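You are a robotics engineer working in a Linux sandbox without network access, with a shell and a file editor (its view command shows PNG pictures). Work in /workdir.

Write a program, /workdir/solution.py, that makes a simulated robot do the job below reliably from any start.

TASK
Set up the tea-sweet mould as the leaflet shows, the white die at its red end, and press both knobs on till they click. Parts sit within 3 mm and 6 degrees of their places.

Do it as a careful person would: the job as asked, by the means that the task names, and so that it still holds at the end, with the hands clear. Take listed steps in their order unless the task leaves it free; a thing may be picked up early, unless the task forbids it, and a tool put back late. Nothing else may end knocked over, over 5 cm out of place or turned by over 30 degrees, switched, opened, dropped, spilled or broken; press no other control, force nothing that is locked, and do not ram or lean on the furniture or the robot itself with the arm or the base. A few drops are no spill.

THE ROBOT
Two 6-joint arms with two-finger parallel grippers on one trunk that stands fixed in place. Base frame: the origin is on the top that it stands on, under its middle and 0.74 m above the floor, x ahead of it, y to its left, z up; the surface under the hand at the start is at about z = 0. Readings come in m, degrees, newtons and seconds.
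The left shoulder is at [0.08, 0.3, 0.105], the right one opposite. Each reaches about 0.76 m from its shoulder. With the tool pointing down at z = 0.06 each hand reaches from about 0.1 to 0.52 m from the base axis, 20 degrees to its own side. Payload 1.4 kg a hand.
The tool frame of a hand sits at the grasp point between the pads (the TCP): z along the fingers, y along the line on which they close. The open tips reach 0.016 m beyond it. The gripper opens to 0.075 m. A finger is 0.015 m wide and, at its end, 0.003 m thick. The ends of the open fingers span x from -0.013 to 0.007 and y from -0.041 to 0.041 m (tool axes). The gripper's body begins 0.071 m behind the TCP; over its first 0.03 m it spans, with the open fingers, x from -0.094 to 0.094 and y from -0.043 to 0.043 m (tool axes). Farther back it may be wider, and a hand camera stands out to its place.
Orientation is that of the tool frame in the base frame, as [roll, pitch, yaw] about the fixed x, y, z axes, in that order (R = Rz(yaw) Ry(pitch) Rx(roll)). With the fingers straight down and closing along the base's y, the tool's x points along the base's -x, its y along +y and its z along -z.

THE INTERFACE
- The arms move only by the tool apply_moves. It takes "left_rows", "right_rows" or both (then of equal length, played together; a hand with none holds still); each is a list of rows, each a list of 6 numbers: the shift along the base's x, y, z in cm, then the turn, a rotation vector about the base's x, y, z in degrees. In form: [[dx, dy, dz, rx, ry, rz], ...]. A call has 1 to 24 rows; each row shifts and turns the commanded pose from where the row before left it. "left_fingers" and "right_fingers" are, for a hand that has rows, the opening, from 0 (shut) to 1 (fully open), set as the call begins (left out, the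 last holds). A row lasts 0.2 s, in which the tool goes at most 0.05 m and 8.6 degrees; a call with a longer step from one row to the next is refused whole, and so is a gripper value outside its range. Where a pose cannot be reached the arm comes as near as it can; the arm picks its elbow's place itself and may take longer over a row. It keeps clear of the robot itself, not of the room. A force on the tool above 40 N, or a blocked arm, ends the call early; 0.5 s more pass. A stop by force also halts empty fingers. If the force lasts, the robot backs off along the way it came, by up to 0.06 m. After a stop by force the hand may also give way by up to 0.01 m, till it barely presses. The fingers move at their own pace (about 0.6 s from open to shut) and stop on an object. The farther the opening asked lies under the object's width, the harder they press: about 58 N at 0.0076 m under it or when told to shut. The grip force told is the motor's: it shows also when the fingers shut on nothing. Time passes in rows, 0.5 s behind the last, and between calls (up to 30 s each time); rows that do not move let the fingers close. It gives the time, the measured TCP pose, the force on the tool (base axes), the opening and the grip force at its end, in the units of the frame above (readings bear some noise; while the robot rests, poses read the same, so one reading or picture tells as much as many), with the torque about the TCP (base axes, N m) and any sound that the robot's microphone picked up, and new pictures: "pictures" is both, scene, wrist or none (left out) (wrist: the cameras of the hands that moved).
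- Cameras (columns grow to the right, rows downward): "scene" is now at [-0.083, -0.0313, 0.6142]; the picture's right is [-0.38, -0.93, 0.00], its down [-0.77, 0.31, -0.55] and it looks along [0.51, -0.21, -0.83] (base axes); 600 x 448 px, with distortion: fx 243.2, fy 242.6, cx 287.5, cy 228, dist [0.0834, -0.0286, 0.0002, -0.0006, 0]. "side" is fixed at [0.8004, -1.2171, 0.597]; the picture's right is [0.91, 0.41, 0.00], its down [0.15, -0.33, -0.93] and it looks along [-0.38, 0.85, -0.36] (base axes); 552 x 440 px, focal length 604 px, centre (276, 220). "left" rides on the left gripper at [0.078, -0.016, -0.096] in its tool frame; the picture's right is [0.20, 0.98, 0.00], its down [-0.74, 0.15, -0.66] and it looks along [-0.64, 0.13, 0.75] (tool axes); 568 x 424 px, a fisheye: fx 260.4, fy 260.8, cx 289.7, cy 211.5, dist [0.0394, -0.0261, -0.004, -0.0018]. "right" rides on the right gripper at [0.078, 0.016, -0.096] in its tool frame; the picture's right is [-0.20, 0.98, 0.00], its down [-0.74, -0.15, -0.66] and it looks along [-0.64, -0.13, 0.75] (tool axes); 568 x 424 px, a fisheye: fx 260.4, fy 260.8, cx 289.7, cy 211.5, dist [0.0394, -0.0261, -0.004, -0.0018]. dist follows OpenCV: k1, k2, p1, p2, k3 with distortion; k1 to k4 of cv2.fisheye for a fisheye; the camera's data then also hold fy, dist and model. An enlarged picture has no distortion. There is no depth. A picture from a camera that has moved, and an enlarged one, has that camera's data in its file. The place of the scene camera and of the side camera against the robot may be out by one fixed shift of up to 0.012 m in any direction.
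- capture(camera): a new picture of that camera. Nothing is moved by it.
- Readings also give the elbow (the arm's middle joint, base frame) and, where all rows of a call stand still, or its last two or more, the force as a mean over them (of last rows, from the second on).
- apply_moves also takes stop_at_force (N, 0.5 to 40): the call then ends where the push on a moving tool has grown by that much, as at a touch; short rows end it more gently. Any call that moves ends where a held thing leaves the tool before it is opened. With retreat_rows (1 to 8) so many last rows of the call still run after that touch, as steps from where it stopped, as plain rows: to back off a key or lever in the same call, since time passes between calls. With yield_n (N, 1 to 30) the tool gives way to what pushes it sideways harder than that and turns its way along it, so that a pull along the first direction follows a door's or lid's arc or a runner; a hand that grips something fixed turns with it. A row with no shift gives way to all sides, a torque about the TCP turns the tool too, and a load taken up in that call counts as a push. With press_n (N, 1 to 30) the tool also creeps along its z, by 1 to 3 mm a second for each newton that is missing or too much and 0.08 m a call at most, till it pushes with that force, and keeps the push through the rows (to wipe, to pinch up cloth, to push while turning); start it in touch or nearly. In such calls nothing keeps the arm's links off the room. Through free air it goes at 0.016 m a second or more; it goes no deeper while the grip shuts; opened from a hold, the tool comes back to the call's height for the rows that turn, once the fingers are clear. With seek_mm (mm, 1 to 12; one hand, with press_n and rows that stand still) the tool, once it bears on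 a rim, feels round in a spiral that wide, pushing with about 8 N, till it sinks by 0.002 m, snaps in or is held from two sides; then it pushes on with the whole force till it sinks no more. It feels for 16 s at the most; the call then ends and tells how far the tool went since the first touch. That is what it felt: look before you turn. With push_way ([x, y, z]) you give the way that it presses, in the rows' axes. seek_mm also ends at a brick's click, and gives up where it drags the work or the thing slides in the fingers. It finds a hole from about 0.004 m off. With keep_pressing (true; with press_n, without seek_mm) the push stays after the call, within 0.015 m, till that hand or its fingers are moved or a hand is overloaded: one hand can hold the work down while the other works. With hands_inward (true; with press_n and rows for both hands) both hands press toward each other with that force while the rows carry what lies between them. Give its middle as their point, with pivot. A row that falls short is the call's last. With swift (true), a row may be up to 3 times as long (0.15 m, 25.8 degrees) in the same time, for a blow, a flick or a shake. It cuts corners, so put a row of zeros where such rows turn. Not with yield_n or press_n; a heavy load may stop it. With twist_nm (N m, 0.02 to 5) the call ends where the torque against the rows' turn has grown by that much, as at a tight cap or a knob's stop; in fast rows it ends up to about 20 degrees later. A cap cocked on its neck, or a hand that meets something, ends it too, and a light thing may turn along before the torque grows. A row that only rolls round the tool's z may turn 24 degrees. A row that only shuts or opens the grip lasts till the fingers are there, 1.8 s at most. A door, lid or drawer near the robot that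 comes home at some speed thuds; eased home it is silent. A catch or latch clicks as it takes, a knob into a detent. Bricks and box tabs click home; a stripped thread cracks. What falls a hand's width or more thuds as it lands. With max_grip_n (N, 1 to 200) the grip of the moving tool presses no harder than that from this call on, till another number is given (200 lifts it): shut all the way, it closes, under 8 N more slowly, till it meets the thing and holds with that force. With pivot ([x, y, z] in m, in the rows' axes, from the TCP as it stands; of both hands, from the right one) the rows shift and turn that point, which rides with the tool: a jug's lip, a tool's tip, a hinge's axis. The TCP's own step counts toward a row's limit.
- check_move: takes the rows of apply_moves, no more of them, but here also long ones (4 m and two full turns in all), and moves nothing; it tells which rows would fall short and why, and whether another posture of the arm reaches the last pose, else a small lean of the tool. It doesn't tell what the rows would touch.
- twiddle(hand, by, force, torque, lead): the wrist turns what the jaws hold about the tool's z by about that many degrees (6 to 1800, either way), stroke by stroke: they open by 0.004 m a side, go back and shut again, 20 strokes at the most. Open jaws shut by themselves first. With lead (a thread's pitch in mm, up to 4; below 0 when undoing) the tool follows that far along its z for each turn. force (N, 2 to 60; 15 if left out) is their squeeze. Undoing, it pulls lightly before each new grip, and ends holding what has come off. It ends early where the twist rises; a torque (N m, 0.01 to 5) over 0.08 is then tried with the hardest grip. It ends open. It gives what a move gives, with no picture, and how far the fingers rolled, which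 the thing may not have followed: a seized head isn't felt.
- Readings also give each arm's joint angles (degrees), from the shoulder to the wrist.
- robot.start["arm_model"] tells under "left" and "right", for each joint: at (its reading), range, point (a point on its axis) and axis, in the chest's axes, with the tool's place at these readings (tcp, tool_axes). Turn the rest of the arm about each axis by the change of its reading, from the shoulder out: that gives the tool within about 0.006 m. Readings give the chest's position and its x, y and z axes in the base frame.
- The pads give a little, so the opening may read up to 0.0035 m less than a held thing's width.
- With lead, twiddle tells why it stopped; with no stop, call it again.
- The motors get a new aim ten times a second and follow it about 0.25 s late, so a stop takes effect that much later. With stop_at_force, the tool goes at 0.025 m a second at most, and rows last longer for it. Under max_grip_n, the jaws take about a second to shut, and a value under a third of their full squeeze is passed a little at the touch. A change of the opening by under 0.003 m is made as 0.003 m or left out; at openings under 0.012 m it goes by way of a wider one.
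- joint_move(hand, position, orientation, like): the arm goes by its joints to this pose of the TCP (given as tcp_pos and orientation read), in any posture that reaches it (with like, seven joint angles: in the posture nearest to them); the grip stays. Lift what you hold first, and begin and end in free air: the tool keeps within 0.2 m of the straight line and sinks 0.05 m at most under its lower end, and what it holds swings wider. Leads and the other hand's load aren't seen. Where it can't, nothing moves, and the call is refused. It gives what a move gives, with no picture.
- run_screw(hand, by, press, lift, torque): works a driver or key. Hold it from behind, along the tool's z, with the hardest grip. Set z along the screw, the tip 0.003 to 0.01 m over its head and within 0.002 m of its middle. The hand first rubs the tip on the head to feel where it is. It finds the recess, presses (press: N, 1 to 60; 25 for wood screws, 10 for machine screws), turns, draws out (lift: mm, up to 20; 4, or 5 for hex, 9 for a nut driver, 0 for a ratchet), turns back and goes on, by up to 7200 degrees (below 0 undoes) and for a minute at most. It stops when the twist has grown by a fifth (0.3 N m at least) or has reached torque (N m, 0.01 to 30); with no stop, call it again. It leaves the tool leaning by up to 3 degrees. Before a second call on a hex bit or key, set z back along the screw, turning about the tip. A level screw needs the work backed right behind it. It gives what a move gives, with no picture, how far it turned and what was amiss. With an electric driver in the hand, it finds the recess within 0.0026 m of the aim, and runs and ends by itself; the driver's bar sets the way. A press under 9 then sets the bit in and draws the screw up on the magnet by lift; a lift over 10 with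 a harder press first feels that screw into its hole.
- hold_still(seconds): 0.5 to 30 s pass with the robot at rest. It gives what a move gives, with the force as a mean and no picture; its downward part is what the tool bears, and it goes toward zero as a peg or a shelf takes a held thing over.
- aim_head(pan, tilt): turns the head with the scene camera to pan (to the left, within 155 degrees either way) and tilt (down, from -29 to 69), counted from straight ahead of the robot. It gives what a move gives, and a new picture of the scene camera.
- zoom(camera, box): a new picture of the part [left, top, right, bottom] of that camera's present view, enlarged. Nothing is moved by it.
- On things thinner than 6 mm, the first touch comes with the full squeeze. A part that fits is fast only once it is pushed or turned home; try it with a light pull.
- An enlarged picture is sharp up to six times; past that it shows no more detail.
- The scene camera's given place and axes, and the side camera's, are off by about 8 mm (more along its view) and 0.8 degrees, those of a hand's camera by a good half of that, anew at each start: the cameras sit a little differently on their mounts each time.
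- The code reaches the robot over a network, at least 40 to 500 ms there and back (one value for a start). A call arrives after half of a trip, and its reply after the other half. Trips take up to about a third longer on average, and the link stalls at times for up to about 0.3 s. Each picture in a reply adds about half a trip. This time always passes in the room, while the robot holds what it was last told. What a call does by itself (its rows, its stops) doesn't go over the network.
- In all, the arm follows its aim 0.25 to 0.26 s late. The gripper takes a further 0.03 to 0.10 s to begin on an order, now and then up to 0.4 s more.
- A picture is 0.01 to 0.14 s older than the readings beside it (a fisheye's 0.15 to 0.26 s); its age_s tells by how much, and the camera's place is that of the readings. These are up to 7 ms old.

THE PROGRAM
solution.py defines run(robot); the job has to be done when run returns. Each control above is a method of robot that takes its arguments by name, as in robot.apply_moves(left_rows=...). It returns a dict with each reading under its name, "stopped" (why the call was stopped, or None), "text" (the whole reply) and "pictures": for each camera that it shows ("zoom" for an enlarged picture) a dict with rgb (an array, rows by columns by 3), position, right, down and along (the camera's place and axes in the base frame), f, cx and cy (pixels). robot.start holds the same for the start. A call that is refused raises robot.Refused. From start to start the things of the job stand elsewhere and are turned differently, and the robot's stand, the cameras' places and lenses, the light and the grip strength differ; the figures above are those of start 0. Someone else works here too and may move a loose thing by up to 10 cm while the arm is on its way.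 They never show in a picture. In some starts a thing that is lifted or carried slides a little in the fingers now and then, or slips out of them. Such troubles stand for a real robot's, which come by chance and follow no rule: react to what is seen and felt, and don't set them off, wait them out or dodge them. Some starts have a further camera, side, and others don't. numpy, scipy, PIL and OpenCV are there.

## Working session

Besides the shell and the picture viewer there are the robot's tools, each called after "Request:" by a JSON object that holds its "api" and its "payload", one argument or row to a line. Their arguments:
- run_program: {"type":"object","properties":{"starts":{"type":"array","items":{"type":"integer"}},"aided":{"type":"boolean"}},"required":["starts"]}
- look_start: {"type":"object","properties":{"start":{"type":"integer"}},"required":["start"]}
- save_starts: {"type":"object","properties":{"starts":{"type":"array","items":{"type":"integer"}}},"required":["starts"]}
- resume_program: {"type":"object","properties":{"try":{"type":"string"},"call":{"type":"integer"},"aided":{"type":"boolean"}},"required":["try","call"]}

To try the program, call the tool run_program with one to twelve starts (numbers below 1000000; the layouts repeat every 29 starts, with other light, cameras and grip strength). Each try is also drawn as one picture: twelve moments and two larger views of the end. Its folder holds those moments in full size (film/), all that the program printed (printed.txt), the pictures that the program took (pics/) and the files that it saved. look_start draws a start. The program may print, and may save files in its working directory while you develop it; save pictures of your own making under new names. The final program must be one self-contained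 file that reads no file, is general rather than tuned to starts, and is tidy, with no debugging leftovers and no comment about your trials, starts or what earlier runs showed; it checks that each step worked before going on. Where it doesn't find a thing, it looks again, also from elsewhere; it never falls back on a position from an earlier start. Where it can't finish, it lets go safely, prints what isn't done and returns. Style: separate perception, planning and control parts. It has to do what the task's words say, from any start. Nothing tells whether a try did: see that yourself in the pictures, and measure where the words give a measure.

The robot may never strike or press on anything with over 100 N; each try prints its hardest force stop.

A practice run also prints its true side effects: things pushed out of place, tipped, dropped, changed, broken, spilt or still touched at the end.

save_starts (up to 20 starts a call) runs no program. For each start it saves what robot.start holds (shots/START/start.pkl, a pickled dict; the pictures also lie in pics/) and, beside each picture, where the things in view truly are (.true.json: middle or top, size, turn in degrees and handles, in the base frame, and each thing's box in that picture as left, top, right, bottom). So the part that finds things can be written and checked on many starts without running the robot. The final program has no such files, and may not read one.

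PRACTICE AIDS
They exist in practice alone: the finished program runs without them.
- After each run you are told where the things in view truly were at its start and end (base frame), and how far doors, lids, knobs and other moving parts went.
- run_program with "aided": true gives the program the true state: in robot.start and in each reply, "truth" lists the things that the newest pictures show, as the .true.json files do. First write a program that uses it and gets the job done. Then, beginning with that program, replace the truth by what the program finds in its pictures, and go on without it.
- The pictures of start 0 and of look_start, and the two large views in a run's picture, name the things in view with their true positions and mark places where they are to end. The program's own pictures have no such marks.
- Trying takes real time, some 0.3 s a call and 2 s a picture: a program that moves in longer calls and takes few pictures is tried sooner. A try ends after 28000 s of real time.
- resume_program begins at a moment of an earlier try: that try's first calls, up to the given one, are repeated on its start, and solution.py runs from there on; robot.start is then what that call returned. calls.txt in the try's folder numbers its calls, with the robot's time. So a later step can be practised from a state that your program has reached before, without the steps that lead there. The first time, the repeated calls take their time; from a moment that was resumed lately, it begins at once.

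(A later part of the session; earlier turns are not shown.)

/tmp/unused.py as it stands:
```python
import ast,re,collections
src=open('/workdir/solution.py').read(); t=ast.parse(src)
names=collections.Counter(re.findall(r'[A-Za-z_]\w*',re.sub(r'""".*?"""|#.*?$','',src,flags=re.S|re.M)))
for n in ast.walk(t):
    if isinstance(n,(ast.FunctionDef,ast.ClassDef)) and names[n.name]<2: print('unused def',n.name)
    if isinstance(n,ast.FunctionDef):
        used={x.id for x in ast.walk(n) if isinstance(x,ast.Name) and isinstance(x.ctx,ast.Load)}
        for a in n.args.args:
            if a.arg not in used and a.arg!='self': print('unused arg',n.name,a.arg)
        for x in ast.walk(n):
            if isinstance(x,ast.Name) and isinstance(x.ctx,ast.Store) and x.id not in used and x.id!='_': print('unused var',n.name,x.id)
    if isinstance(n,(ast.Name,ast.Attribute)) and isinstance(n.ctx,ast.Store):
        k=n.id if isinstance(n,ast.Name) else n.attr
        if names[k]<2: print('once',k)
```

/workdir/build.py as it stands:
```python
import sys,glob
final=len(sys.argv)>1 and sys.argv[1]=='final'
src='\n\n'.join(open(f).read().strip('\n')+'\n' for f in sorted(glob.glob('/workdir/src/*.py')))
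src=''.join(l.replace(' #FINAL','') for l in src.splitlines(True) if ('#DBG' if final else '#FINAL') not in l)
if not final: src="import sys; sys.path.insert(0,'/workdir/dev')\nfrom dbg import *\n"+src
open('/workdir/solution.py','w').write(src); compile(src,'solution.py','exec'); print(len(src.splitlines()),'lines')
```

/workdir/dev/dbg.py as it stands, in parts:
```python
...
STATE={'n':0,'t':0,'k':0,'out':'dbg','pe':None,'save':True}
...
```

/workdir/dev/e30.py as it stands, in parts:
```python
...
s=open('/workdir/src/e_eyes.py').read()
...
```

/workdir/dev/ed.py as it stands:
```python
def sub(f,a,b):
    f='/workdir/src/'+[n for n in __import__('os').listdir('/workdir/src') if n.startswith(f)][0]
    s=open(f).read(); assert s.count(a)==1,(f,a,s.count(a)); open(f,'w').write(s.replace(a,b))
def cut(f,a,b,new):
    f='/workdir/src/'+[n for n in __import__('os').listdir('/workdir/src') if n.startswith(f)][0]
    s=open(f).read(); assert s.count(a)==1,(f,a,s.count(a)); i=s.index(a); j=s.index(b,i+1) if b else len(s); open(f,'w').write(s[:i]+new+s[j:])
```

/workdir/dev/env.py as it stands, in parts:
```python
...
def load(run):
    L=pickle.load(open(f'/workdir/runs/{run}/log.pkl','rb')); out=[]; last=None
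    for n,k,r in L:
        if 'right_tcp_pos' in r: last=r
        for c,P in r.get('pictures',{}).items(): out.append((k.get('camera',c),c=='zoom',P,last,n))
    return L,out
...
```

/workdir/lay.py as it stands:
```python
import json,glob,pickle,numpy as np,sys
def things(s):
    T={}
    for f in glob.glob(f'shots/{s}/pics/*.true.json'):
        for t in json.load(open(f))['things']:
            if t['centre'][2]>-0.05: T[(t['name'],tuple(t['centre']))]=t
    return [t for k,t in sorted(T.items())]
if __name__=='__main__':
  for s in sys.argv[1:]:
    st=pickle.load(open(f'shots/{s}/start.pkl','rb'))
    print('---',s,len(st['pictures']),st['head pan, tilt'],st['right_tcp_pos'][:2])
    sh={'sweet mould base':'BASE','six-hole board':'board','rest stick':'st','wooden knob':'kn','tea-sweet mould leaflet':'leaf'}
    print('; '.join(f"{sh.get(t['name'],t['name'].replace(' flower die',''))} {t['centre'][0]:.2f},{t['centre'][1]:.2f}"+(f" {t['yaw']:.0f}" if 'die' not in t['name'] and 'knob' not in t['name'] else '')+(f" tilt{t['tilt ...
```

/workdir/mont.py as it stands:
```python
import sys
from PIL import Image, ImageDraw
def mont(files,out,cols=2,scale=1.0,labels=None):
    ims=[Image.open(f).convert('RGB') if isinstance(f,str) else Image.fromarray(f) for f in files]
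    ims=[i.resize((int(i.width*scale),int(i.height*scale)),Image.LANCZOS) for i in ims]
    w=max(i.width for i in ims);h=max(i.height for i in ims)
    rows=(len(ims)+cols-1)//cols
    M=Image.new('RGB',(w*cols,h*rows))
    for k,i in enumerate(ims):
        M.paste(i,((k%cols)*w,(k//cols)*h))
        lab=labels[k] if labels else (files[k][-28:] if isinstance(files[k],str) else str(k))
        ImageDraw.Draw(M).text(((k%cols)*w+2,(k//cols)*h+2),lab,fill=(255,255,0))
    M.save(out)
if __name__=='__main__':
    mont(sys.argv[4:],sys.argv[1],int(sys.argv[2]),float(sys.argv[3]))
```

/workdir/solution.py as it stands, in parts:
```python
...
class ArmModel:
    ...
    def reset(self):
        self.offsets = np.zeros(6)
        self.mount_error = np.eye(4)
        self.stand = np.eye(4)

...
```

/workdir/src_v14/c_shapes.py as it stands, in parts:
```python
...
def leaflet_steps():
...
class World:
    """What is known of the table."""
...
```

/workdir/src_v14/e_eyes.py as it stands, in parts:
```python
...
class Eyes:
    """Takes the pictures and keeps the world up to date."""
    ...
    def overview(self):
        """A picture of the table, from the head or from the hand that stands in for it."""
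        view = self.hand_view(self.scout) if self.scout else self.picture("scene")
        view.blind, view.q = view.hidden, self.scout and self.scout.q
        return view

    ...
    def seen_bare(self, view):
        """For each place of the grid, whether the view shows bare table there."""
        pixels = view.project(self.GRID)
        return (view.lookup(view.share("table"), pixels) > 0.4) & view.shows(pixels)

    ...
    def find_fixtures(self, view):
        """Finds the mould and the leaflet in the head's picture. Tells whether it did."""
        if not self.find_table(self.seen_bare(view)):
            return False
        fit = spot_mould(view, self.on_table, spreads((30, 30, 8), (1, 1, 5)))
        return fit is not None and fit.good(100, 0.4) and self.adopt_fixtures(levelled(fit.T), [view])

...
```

```bash
cd /workdir; sed -n 135,455p src/h_job.py | grep -v "#DBG"
```

```text
    def plan_from_above(self, part, step):
        """Takes a closer look at a part that seems impossible to take, and plans again."""
        for arm, q in self.planner.lookouts([part.T[:3, 3] * (1, 1, 0)]):
            self.travel(arm, q)
            self.look_at(arm, part)
        plan = self.planner.transfer(part, step, self.eyes.spots)
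        if plan is None and part.kind is STICK:
            self.draw_near(part, step)
            plan = self.planner.transfer(part, step, self.eyes.spots)
        if plan is None:
            self.eyes.doubt(part, part.T)
            raise Mishap(f"no hand can take the {part.kind.name}")
        return plan

    def approach(self, part, step):
        """Brings an open hand just over the part. Gives the plan for it, and the hand's height over its grip."""
        plan = None
        for _ in range(7):
            last, plan = plan, self.planner.transfer(part, step, self.eyes.spots, plan)
            if plan is None:
                plan = self.plan_from_above(part, step)
            arm, seen = plan.arm, part.T
            if not (last and last.arm is arm and alike(last.pick, plan.pick, 20 * MM, 17 * DEG)):
                with self.planner.trying(plan.pick):
                    self.travel(arm, arm.model.nearest_joints(shifted(plan.pick, UP * self.HOVER)))
                if abs(arm.opening - wide_opening(part.kind)) > 3 * MM:
                    arm.grip(wide_opening(part.kind))
                self.look_at(arm, part)
                continue
            height = apply(seen, part.kind.solid.vertices)[:, 2].max() - apply(plan.pick, Hand.TIP)[:, 2].min() + 8 * MM
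            with self.planner.trying(plan.pick):
                arm.settle(shifted(plan.pick, UP * height), 2 * MM)
                self.look_at(arm, part)
            if alike(seen, part.T, 6 * MM, 6 * DEG):
                plan.pick = part.T @ inv(seen) @ plan.pick
                return plan, height
        raise Mishap(f"the {part.kind.name} does not stay in one place")

    @staticmethod
    def grasp(plan, kind, height):
        """Lowers the open hand from this height to its grip, and shuts it."""
        arm = plan.arm
        for stage, linger, fade in ((max(height - 22 * MM, 2 * MM), 2, 0.7), (0.0, 8, 0.3)):
            lag = arm.plumb(plan.pick, stage, 2 * MM, linger, (0.8, fade)) - stage
            for deeper in (3 * MM, 6 * MM):
                if lag > (8.5 if stage else 3) * MM:
                    lag = arm.plumb(plan.pick, stage - deeper, 3 * MM, 8, (1.0, 0.5)) - stage
            if lag > (8.5 if stage else 5) * MM:
                raise Mishap(f"the fingers met something on their way to the {kind.name}")
        arm.grip(0)
        if not arm.grips(kind, plan.grip.askew):
            arm.grip(wide_opening(kind))
            raise Mishap(f"the fingers missed the {kind.name}")

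    def pick(self, part, step):
        """Takes the part, and gives the plan that it was taken for."""
        plan, height = self.approach(part, step)
        arm, part.T = plan.arm, None
        with self.planner.trying(plan.pick):
            self.grasp(plan, part.kind, height)
        arm.load = Load(part, plan.grip.carried @ pose(p=(inv(plan.pick) @ arm.tool)[:3, 3] * (1, 0, 1)))
        if part.kind is BOARD:      # it may lie under the ends of the sticks
            arm.straight(shifted(arm.tool, self.planner.way_out(arm)), 6 * MM)
            arm.plumb(arm.tool, 0.045, 5 * MM, 0, (0.7, 0.7))
        return plan

    # ----- setting a part down -----

    def carry(self, arm, goal, entry, offset):
        """Brings the held part to this offset from `goal`, and gives the turn of it that the hand is set for."""
        kind, hold = arm.load.part.kind, arm.load.hold
        T = self.planner.placing(arm, kind, hold, goal, entry, lenient=True)[1]
        if T is None:
            raise Mishap(f"the hand has no room to set the {kind.name} down")
        self.travel(arm, arm.model.nearest_joints(shifted(T, offset)))
        if not arm.grips(kind):
            raise Mishap(f"the {kind.name} has slipped out")
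        return inv(goal) @ T @ inv(hold)

    @staticmethod
    def let_go(arm, kind):
        arm.load = None
        arm.relax()
        arm.grip(max(loose_opening(kind), arm.opening + 6 * MM))
        arm.plumb(arm.tool, 0.05, 4 * MM, 0, (0.7, 0.7))

    def set_down(self, arm, spot):
        part = arm.load.part
        T = spot @ self.carry(arm, spot, 0.0, UP * 0.025) @ arm.load.hold
        arm.settle(shifted(T, UP * 10 * MM), 3 * MM, 1)
        arm.plumb(T, -4 * MM, shake=(0.7, 0.3))
        part.T = part.kind.at_rest(arm.held)
        self.let_go(arm, part.kind)

    def hand_over(self, giver):
        """Passes a stick that was taken on its side to the other hand, which sets it down upright."""
        giving, plan = self.planner.meeting(giver)
        taker, part = plan.arm, giver.load.part
        self.travel(giver, giver.model.joints(giving))
        giver.settle(giving, 3 * MM, 1)
        try:
            taker.follow(self.planner.route(taker, taker.model.joints(backed_off(plan.pick))))
            taker.grip(wide_opening(STICK))
            taker.straight(plan.pick, 6 * MM)
            taker.settle(plan.pick, 3 * MM, 1)
            taker.grip(0)
            if not taker.grips(STICK, 0):
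                raise Mishap("the other hand missed the stick")
            self.active, taker.load, giver.load = taker, Load(part, plan.grip.hold), None
        finally:
            empty = giver if taker.load else taker
            empty.grip(wide_opening(STICK) + 6 * MM)
            empty.straight(backed_off(empty.tool), 6 * MM)
            empty.follow(self.planner.route(empty, self.planner.parking(empty)))
        self.set_down(taker, self.planner.lay_by(taker, self.eyes.spots))

    # ----- putting a part into the mould -----

    def present(self, arm, step):
        """Carries the held part to the mould and measures both. Gives the mould's pose and the part's seat in it."""
        for _ in range(3):
            mould, hold = self.world.mould, arm.load.hold
            offset = UP * (step.entry + 20 * MM)
            if step.kind is BOARD:      # held straight over the mould, the board would hide it
                offset = offset + UP * 10 * MM - mould[:3, 1] * 0.085
            seat = step.seat @ self.carry(arm, mould @ step.seat, step.entry, offset)
            base = self.eyes.inspect(arm, mould, spreads(6, 1.5))
            if not base.good(60, 0.6):
                raise Mishap("the mould is not where it was")
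            self.world.move_mould(base.T)
            if alike(hold, arm.load.hold, 5 * MM, 4 * DEG) and alike(mould, base.T, 12 * MM, 4 * DEG):
                return base.T, seat
        raise Mishap(f"the {step.kind.name} does not stay put in the fingers")

    def line_up(self, arm, step, mould, seat):
        """Brings the held part to rest just over its seat. Gives the mould's pose as measured from there."""
        solid = step.kind.solid
        foot, height = solid.vertices[solid.vertices[:, 2] < -solid.half[-1] + MM], step.entry + 4 * MM + 0.025 * solid.half[0]
        tolerance = 2 * MM + 0.003 * solid.half[0]
        for _ in range(3):
            arm.settle(shifted(mould @ seat @ arm.load.hold, UP * height), tolerance)
            mould = self.eyes.inspect(arm, mould, spreads(1, 0.25)).T
            miss = np.linalg.norm((apply(inv(mould @ seat) @ arm.held, foot) - foot)[:, :2], axis=1).max()
            if miss < tolerance:
                break
        return mould

    @staticmethod
    def push_in(arm, step, goal):
        """Lowers the held part into its seat; `goal` is the tool's pose there. Tells whether it got home."""
        for stage, enough in ((step.entry - 9 * MM, max(step.entry - 3.5 * MM, 3 * MM)), (-3 * MM, 3 * MM)):
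            height = arm.plumb(goal, stage, 1.3 * MM, 6, (0.7, 0.8))
            if height > enough:     # caught on a rim: the aim follows where the rim's slope has led the part
                goal = shifted(goal, (arm.tool - goal)[:3, 3] * (1, 1, 0))
                height = arm.plumb(goal, stage - 4 * MM, 3 * MM, 10, (1.0, 0.9))
            if height > enough:
                return False
        return True

    @staticmethod
    def centre(arm, goal, along):
        """Slides the held stick along its groove, until the tool is at `goal`."""
        aim = goal
        for _ in range(5):
            miss = (arm.tool - goal)[:3, 3] @ along
            if abs(miss) < 0.8 * MM:
                break
            aim = shifted(aim, -0.7 * miss * along)
            arm.plumb(aim, -MM, 3 * MM, 9, (0.8, 0.3))

    def click(self, arm, point):
        """Presses on this point of the knob ever harder until it is heard to snap on."""
        for force in self.PRESSES:
            if not arm.snapped:
                arm.press(point, force)

    def thumb(self, arm, goal):
        """Presses with the shut fingertips on the top of a knob that stands on its peg at `goal`."""
        tip = apply(arm.tool, (0, 0, Hand.TIP[:, 2].max()))
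        top = apply(goal, UP * (KNOB.depth(goal) + 4 * MM))
        T = shifted(arm.tool, top - tip + UP * (tip[2] - apply(arm.tool, Hand.TIP)[:, 2].min()))
        arm.grip(0)
        arm.settle(shifted(T, UP * 8 * MM), 1.5 * MM)
        arm.plumb(T, -4 * MM, shake=(0.7, 0.3))
        self.click(arm, top)
        arm.plumb(arm.tool, 0.05, 4 * MM, 0, (0.7, 0.7))
        arm.grip(loose_opening(KNOB))

    def seat_load(self, arm, step, mould, seat):
        """Brings the held part home, and lets it go. Gives the mould's pose."""
        for count, offset in enumerate(self.PECKS):
            if count % 5 == 0:
                mould = self.line_up(arm, step, mould, seat)
            goal = mould @ seat @ arm.load.hold
            if self.push_in(arm, step, shifted(goal, (mould @ seat)[:3, :2] @ offset)) or arm.snapped:
                break
            arm.plumb(goal, step.entry + 7 * MM, 3 * MM, 2)
        else:
            raise Mishap(f"the {step.title} does not go into its place")
        if step.kind is STICK:
            self.centre(arm, goal, mould[:3, 1])
        if step.kind is KNOB:
            self.click(arm, arm.held[:3, 3])
        self.let_go(arm, step.kind)
        if step.kind is KNOB and not arm.snapped:
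            self.thumb(arm, mould @ seat)
        return mould

    def insert(self, arm, step):
        part, arm.snapped = arm.load.part, False
        mould, seat = self.present(arm, step)
        try:
            mould = self.seat_load(arm, step, mould, seat)
        finally:
            if arm.snapped and step.kind is KNOB:
                self.world.settle(part, seat)
        if part.seat is None:
            self.confirm(arm, step, part, seat, mould)

    def confirm(self, arm, step, part, seat, mould):
        """Looks whether the part that was let go sits in its place."""
        found = self.eyes.check(arm, step.kind, seat, mould)
        if found is None:
            raise Mishap(f"the {step.title} is not in its place")
        slid, _, proud = (inv(seat) @ found)[:3, 3] * (step.kind is STICK, 0, step.kind is KNOB)
        seat = seat @ flat_pose(np.clip(slid, -12 * MM, 12 * MM), 0)
        if proud > 0.5 * MM or not alike(seat, found, 4 * MM, 5 * DEG):
            part.T = step.kind.at_rest(self.world.mould @ found)
            raise Mishap(f"the {step.title} does not sit well in its place")
        self.world.settle(part, seat)
        if abs(slid) > self.SLIDES[-1]:
            self.recentre(part)

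    def sits_home(self, part, step):
        """Looks whether a stick or the board that is found at its seat has dropped into it."""
        home = self.world.mould @ step.seat
        if not step.kind.round and upright(part.T) and gap(part.T, home) < 25 * MM:
            for arm, q in self.planner.lookouts([home[:3, 3] * (1, 1, 0)]):
                self.travel(arm, q)
                with suppress(Mishap):
                    self.confirm(arm, step, part, step.seat, self.world.mould)
        return part.seat is not None

    def recentre(self, part):
        """Looks whether a stick lies off the middle of its groove, and slides it back by one end."""
        middle = pose(part.seat[:3, :3], part.seat[:3, 3] * (1, 0, 1))
        for tolerance in self.SLIDES:
            plan = cheapest(self.planner.picking(part, end_grips(), None))
            if plan is None:
                raise Mishap("no hand reaches the end of the stick")
            arm, hold = plan.arm, inv(part.T) @ plan.pick
            with self.planner.trying(plan.pick):
                self.travel(arm, arm.model.nearest_joints(shifted(plan.pick, UP * 0.03)))
                arm.grip(wide_opening(STICK))
            slid = self.eyes.slide_of(arm, part, middle)
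            if abs(slid) < tolerance:
                return
            plan.pick = part.T @ hold
            with self.planner.trying(plan.pick):
                arm.settle(shifted(plan.pick, UP * 0.025), 2 * MM)
                try:
                    self.grasp(plan, STICK, 0.025)
                    along = part.T[:3, 0]
                    self.centre(arm, shifted(arm.tool, -1.2 * slid * along), along)      # the fingers give a little
                    self.world.settle(part, middle)
                finally:
                    self.let_go(arm, STICK)
        raise Mishap("a stick does not stay in the middle of its groove")

    # ----- the whole job -----

    def do(self, step):
        for _ in range(7):
            if self.world.fulfils(step):
                return
            part = self.find(step)
            if self.sits_home(part, step):
                return
            plan = self.pick(part, step)
            if plan.spot is not None:
                self.set_down(plan.arm, plan.spot)
            elif plan.grip.rest is ON_SIDE:
                self.hand_over(plan.arm)
            else:
                self.insert(plan.arm, step)
        raise Mishap(f"no grip brings the {step.title} to its place")

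    def clear_hands(self):
        """Sets down what is held, and takes the hand away from the table."""
        arm = self.active
        if arm:
            arm.relax()
            if arm.load and not arm.grips(arm.load.part.kind):
                arm.load = None
            if arm.load and (arm.load.part.seat is not None or arm.plumb(arm.tool, 0.04, 3 * MM, 0) < 0.015):
                self.let_go(arm, arm.load.part.kind)        # it is fast
            if arm.load:
                self.set_down(arm, self.planner.lay_by(arm, self.eyes.spots))
            self.park()

    def give_up_load(self):
        """Lowers what could not be set down elsewhere straight down, and lets it go."""
        arm = self.active
        if arm and arm.load:
```

```bash
cd /workdir; cat dev/q33.py; cat dev/leaf.py
```

```text
"""The first head pictures of a try through find_fixtures."""
exec(open('/workdir/dev/env.py').read())
import json,os
def meta(p): return {k:np.array(v) if isinstance(v,list) else v for k,v in json.load(open(p[:-3]+'json')).items()}
d='runs/'+sys.argv[1]
S=sorted([p for p in glob.glob(d+'/pics/*scene.png') if '/000_' not in p],key=lambda p:int(os.path.basename(p).split('_')[0]))
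class R:
    def capture(s,camera): return {'pictures':{camera:dict(meta(s.p),rgb=cv2.imread(s.p)[...,::-1].copy())}}
r=R(); e=Eyes(r,World(leaflet_steps())); ims=[]
for p in S[1:6:2]:
    r.p=p; print(p); STATE['n']+=1
    print(' ->',e.find_fixtures(), e.tints)
    v=e.picture('scene'); print([(round(s,2),(T[:3,3]*1000).round(),round(yaw_of(T)/DEG)) for s,T in search(MOULD,v,e.on_table,0.)[:4]])
    print([(round(s,2),(T[:3,3]*1000).round(),round(yaw_of(T)/DEG)) for s,T in search(LEAFLET,v,e.on_table,0.)[:5]])
    ims.append(np.hstack([cv2.imread(p),classes(v)[...,::-1]]))
cv2.imwrite('v/m1.png',np.vstack(ims[:2]))
"""How far the leaflet moved in tries, from the first head picture after aiming and the film's last frame: python dev/leaf.py 041 044"""
exec(open('/workdir/dev/env.py').read())
import json,os,io,contextlib
def meta(p): return {k:np.array(v) if isinstance(v,list) else v for k,v in json.load(open(p[:-3]+'json')).items()}
for n in sys.argv[1:]:
  out=[]
  for d in sorted(glob.glob(f'runs/{n}_*')):
    S=sorted([p for p in glob.glob(d+'/pics/*scene.png') if '/000_' not in p],key=lambda p:int(os.path.basename(p).split('_')[0]))
    film=sorted(glob.glob(d+'/film/*.png')); m=meta(S[-1]); first=[p for p in S if np.allclose(meta(p)['along'],m['along'],atol=2e-3)][0]
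    a,b=cv2.imread(first),cv2.imread(film[-1])
    k=min(640/a.shape[1],400/a.shape[0]); W,H=round(a.shape[1]*k),round(a.shape[0]*k); b=cv2.resize(b[(400-H)//2:(400-H)//2+H,(640-W)//2:(640-W)//2+W],a.shape[1::-1],interpolation=cv2.INTER_CUBIC)
    with contextlib.redirect_stdout(io.StringIO()):
        v=View(dict(m,rgb=a[...,::-1].copy())); v.balance(); e=Eyes(None,World(leaflet_steps())); e.find_table(e.seen_bare(v))
        hits=[T for _,T in search(LEAFLET,v,e.on_table,0.)[:3]]
        T=fit_leaflet(v,[H@flat_pose(x,0,0,y*DEG) for H in hits for x in(-.06,0,.06) for y in (-12,0,12)])
    s=int(d.split('start')[1]); A,B=(cv2.GaussianBlur(cv2.cvtColor(i,cv2.COLOR_BGR2GRAY),(0,0),1.) for i in (a,b)); o=[]
    for x in (-.12,.12):
        p=apply(T,(x,.09,.16)); c=v.project(p).round().astype(int); k=np.linalg.norm(p-v.eye)/m['f']*1e3
        B2=cv2.copyMakeBorder(B,60,60,60,60,0); R=cv2.matchTemplate(B2[c[1]:c[1]+120,c[0]:c[0]+120],A[c[1]-20:c[1]+20,c[0]-20:c[0]+20],cv2.TM_CCOEFF_NORMED)
        o.append((np.linalg.norm(np.array(np.unravel_index(R.argmax(),R.shape))-40)*k,R.max()))
    if max(x for x,_ in o)>4: out.append(f'{s}(L{s%29}) '+'/'.join(f'{x:.0f}({q:.1f})' for x,q in o))
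  print(n,len(glob.glob(f'runs/{n}_*')),'tries; moved:',', '.join(out),flush=True)
```

```bash
cd /workdir; cat > dev/q37.py <<'E'
"""Head path regression: the first aimed head picture of each try through find_fixtures."""
exec(open('/workdir/dev/env.py').read())
import json,os,io,contextlib
from lay import things
from multiprocessing import Pool
STATE['save']=False
def meta(p): return {k:np.array(v) if isinstance(v,list) else v for k,v in json.load(open(p[:-3]+'json')).items()}
class R:
    def capture(s,camera): return {'pictures':{camera:dict(meta(s.p),rgb=cv2.imread(s.p)[...,::-1].copy())}}
def one(d):
    S=sorted([p for p in glob.glob(d+'/pics/*scene.png') if '/000_' not in p],key=lambda p:int(os.path.basename(p).split('_')[0]))
    r=R(); e=Eyes(r,World(leaflet_steps())); r.p=S[1]; s=int(d.split('start')[1])
    with contextlib.redirect_stdout(io.StringIO()):
        v=e.overview(); n=(e.seen_bare(v)&(np.linalg.norm(e.GRID,axis=2)<.35)).sum(); ok=e.find_fixtures(v)
    M=[t for t in things(s%29) if 'mould base' in t['name']][0]
    return s,ok,n,ok and round(np.linalg.norm(e.world.mould[:2,3]-M['centre'][:2])*1000)
D=[d for n in ('041','044','048','049') for d in sorted(glob.glob(f'runs/{n}_*'))]
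with Pool(4) as p: o=p.map(one,D)
print(len(o),'failed',[x for x in o if not x[1]],'min bare',min(x[2] for x in o if x[1]),'max miss',max(x[3] for x in o))
E
time python dev/q37.py; python dev/leaf.py 049 2>&1 | tail -1; mv runs/049_start390 runs/x49_start390;  python dev/leaf.py 049; mv runs/x49_start390 runs/049_start390
```

```text
48 failed [(390, False, 7455, False)] min bare 6195 max miss 22
TypeError: 'NoneType' object is not subscriptable
049 11 tries; moved: 
real	1m9.883s
user	2m3.108s
sys	0m10.284s
```

```bash
cd /workdir; python build.py final; grep -n -i "dbg\|open(\|truth" solution.py; python /tmp/unused.py; awk 'length>130{print FILENAME": "FNR": "length}' solution.py; sed -n 1,40p solution.py; diff solution_final_048.py solution.py | grep "^>" | cut -c1-135
```

```text
2552 lines
unused arg edges eye
unused arg edges eye
"""Sets up the tea-sweet mould: two rest sticks, six dies from white at the red end, the board, and two knobs.

The sections build on each other:
  geometry, arm model, shapes   poses, where the hands truly are, and the parts as the leaflet shows them
  perception                    finds things by colour, and fits their edges in the head's and the hands' pictures
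  planning                      chooses the hand, the grip and the way, and how to right a part that has toppled
  control                       moves the soft arms, does the leaflet's steps, checks each and recovers from mishaps
"""

import itertools
from contextlib import contextmanager, suppress
from dataclasses import dataclass, replace
from functools import cache, cached_property

import cv2
import numpy as np
from scipy.optimize import least_squares
from scipy.sparse import csgraph, csr_matrix
from scipy.spatial import ConvexHull, KDTree

# =====================================================================================================
# Geometry (metres and radians; a pose is a 4 x 4 matrix)
# =====================================================================================================

MM = 0.001
DEG = np.pi / 180
X, Y, UP = np.eye(3)


def unit(v):
    v = np.asarray(v, float)
    return v / np.maximum(np.linalg.norm(v, axis=-1, keepdims=True), 1e-12)


def rot(vector):
    return cv2.Rodrigues(np.asarray(vector, float))[0]


def rotvec(R):
    return cv2.Rodrigues(np.ascontiguousarray(R[:3, :3]))[0].ravel()
>         self.reset()
> 
>     def reset(self):
>         self.table = None       # its colour
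>         self.q = None           # the joints of the arm that bears the camera
> def spot_mould(view, allowed, spread):
>     """The fit of the mould, wherever it lies in this picture, or None. Its red end tells which way round it is."""
>     moulds = search(MOULD, view, allowed, 0.0)
>     if not moulds:
>         return None
>     T = moulds[0][1]
>     band = np.array([(x, y, MOULD_TOP) for x in range(150, 220, 4) for y in (-20, 0, 20)]) * MM
>     reds = [view.lookup(view.share("red"), view.project(apply(T, band * (end, 1, 1)))).sum() for end in (-1, 1)]
>     fit = fit_plank(MOULD, [view], T @ flat_pose(0, 0, 0, np.pi * np.argmax(reds)), spread)
>     return fit if max(reds) >= 2 else None
> 
> 
>         self.scout = None       # the arm whose camera stands in for the head's, if that one makes out too little
>         self.ready = False      # whether the table can be surveyed
>     def overview(self):
>         """A picture of the table, from the head or from the hand that stands in for it."""
>         view = self.hand_view(self.scout) if self.scout else self.picture("scene")
>         view.blind, view.q = view.hidden, self.scout and self.scout.q
>         return view
> 
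>     def detail(self, overview, points):
>         """The part of an overview around these points, enlarged."""
>         view = self.enlarged(self.scout.hand if self.scout else "scene", overview, points)
>         view.hide(self.hand_bodies(self.scout) if self.scout else ())
>         view.blind = view.hidden
>         return view
> 
>     # ----- overviews -----
> 
>     def seen_bare(self, view):
>         """For each place of the grid, whether the view shows bare table there."""
>         pixels = view.project(self.GRID)
>         return (view.lookup(view.share("table"), pixels) > 0.4) & view.shows(pixels)
> 
>     def find_table(self, bare):
>         """Outlines the table, a rectangle around the bare patches that come near the robot, and notes where it is bare.
>         Tells whether enough of it was seen.
>         """
>         grid, bare = self.GRID, bare.astype(np.uint8)
>         seeds = labels[(np.linalg.norm(grid, axis=2) < 0.35) & (patches > 0)]
>         if len(seeds) < 300:
>             return False
>         near = cv2.findNonZero(np.isin(labels, seeds).astype(np.uint8))
>         return True
>     def clutter_around(self, part, views):
>         self.find_obstacles_again(views[0])
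>         places, taken = self.GRID.reshape(-1, 3), np.ones(self.GRID.shape[:2], np.uint8)
>         for view in views:
>             pixels = view.project(self.GRID)
>             view.hide([apply(self.world.leaflet, LEAFLET.solid.vertices)])
>             bare, shown = self.seen_bare(view), view.shows(pixels)
>             view.hide([apply(part.T, part.kind.solid.vertices * 1.15)])
>             taken[bare | shown & ~view.shows(pixels)] = 0
>         return places[(cv2.morphologyEx(taken, cv2.MORPH_OPEN, np.ones((2, 2))).ravel() > 0) | ~self.on_table(places)]
>     def find_fixtures(self, view):
>         """Finds the mould and the leaflet in the head's picture. Tells whether it did."""
>         if not self.find_table(self.seen_bare(view)):
>             return False
>         fit = spot_mould(view, self.on_table, spreads((30, 30, 8), (1, 1, 5)))
>         return fit is not None and fit.good(100, 0.4) and self.adopt_fixtures(levelled(fit.T), [view])
> 
>     def scout_fixtures(self, views):
>         """The same from a hand's pictures. Its wrist may be degrees off its readings, so the mould first calibrates it."""
>         model, sightings = self.scout.model, []
>         model.reset()
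>         for view in views:
>             for pitch, roll in itertools.product(np.radians((0, -4, 4)), repeat=2):
>                 view.T = model.camera(view.q + (0, 0, 0, pitch, 0, roll))
>                 fit = spot_mould(view, lambda points: np.linalg.norm(points, axis=1) < 0.8, spreads(30, 5))
>                 if fit is not None and fit.good(200, 0.88):
>                     sightings.append(Sighting.of(view.q, view, fit, 1.0, 0.2))
>                     guess = levelled(fit.T)
>                     break
>         if not sightings:
>         mould = calibrate(model, sightings, [], guess, (0.1, 0.1, 10 * DEG))
>         for view in views:
>             view.T = model.camera(view.q)
>         return self.find_table(np.any([self.seen_bare(view) for view in views], axis=0)) and self.adopt_fixtures(mould, views)
> 
>     def adopt_fixtures(self, mould, views):
>         """Notes the mould's pose, and the leaflet's, if one of these views shows that."""
>         for view in views:
>             leaflet = self.find_leaflet(view)
>             if leaflet is not None:
>                 self.world.mould, self.world.leaflet = mould, leaflet
>                 return True
>         return False
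>         zoom = self.detail(wide, apply(old, MOULD.solid.vertices * 1.5))
>     def survey(self, overviews):
>         """Looks over the table for the loose parts whose places are unknown. The first overview shows the fixtures."""
>         corners, bare = np.array(list(itertools.product((-0.2, 0.2), (-0.2, 0.2), (0.0, 0.04)))), False
>         middles = np.array(list(itertools.product((0.26, 0.6), (-0.45, -0.12, 0.2), [0.0])))
>         for count, wide in enumerate(overviews):
>             bare = bare | self.seen_bare(wide)
>             self.find_table(bare)
>             if count == 0:
>                 self.find_mould_again(wide)
>                 self.find_obstacles_again(wide)
>             tiles = [self.detail(wide, corners + middle) for middle in middles[wide.shows(wide.project(middles))]]
>             self.find_missing(lambda kind: [wide] if kind is BOARD else tiles)
> PERCHES = np.radians(((30, -30, 90, 65, 75, 60), (45, -30, 90, 78, 60, 60),        # the right arm's joints, to look over
>                       (-5, -30, 90, 78, 60, 60), (-40, -30, 90, 78, 60, 60)))      # the table from high up
>     def overviews(self):
>         """Takes pictures that together show the table: one from the head, or several from a hand that is held high."""
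>         self.park()
>         arm = self.active = self.eyes.scout
>         if arm is None:
>             yield self.eyes.overview()
>             return
>         for q in PERCHES:
>             arm.follow([q])
>             yield self.eyes.overview()
>         arm.follow([self.planner.parking(arm)])
>         self.active = None
> 
>     def find_fixtures(self):
>         """Looks for the mould and its leaflet from the head, and failing that from the right hand."""
>         self.eyes.scout = None
>         for pan, tilt in self.HEAD_AIMS:
>             self.robot.aim_head(pan=pan, tilt=tilt)
>             if self.eyes.find_fixtures(self.eyes.overview()):
>                 return
>         self.eyes.scout = self.arms[0]
>         if not self.eyes.scout_fixtures(list(self.overviews())):
>             raise Mishap("the mould and its leaflet are not in sight")
> 
>             self.active = None
>         self.find_fixtures()
>         self.calibrate(right, (0.03, 0.03, 3 * DEG) if self.eyes.scout else (0.012, 0.012, DEG))
>         self.eyes.survey(self.overviews())
>         clutter = self.eyes.clutter_around(stick, list(self.overviews()))
>         stroke = self.planner.drawing(stick, step, clutter, self.eyes.spots)
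>             self.eyes.survey(self.overviews())
```

```bash
cd /workdir; cat > /tmp/e.py <<'E'
from ed import *
sub('b_','''    def reset(self):
''','''    def reset(self):
        """Forgets the calibration."""
''')
sub('e_','''        """The same from a hand's pictures. Its wrist may be degrees off its readings, so the mould first calibrates it."""
''','''        """Finds the mould and the leaflet in a hand's pictures. Tells whether it did.

        The wrist may be degrees off its readings, so the mould is used to calibrate it first.
        """
''')
E
cd dev; PYTHONPATH=.:$PYTHONPATH python /tmp/e.py; cd ..; python build.py final; grep -n -i "dbg\|open(\|truth" solution.py; awk 'length>130' solution.py; rm -r src_v14; cp -r src src_v14; cp solution.py solution_final_055.py; ls runs | grep -E "start(393|394|396|397|376|419|439|438|415|424|399|432)$"
```

```text
2556 lines
```

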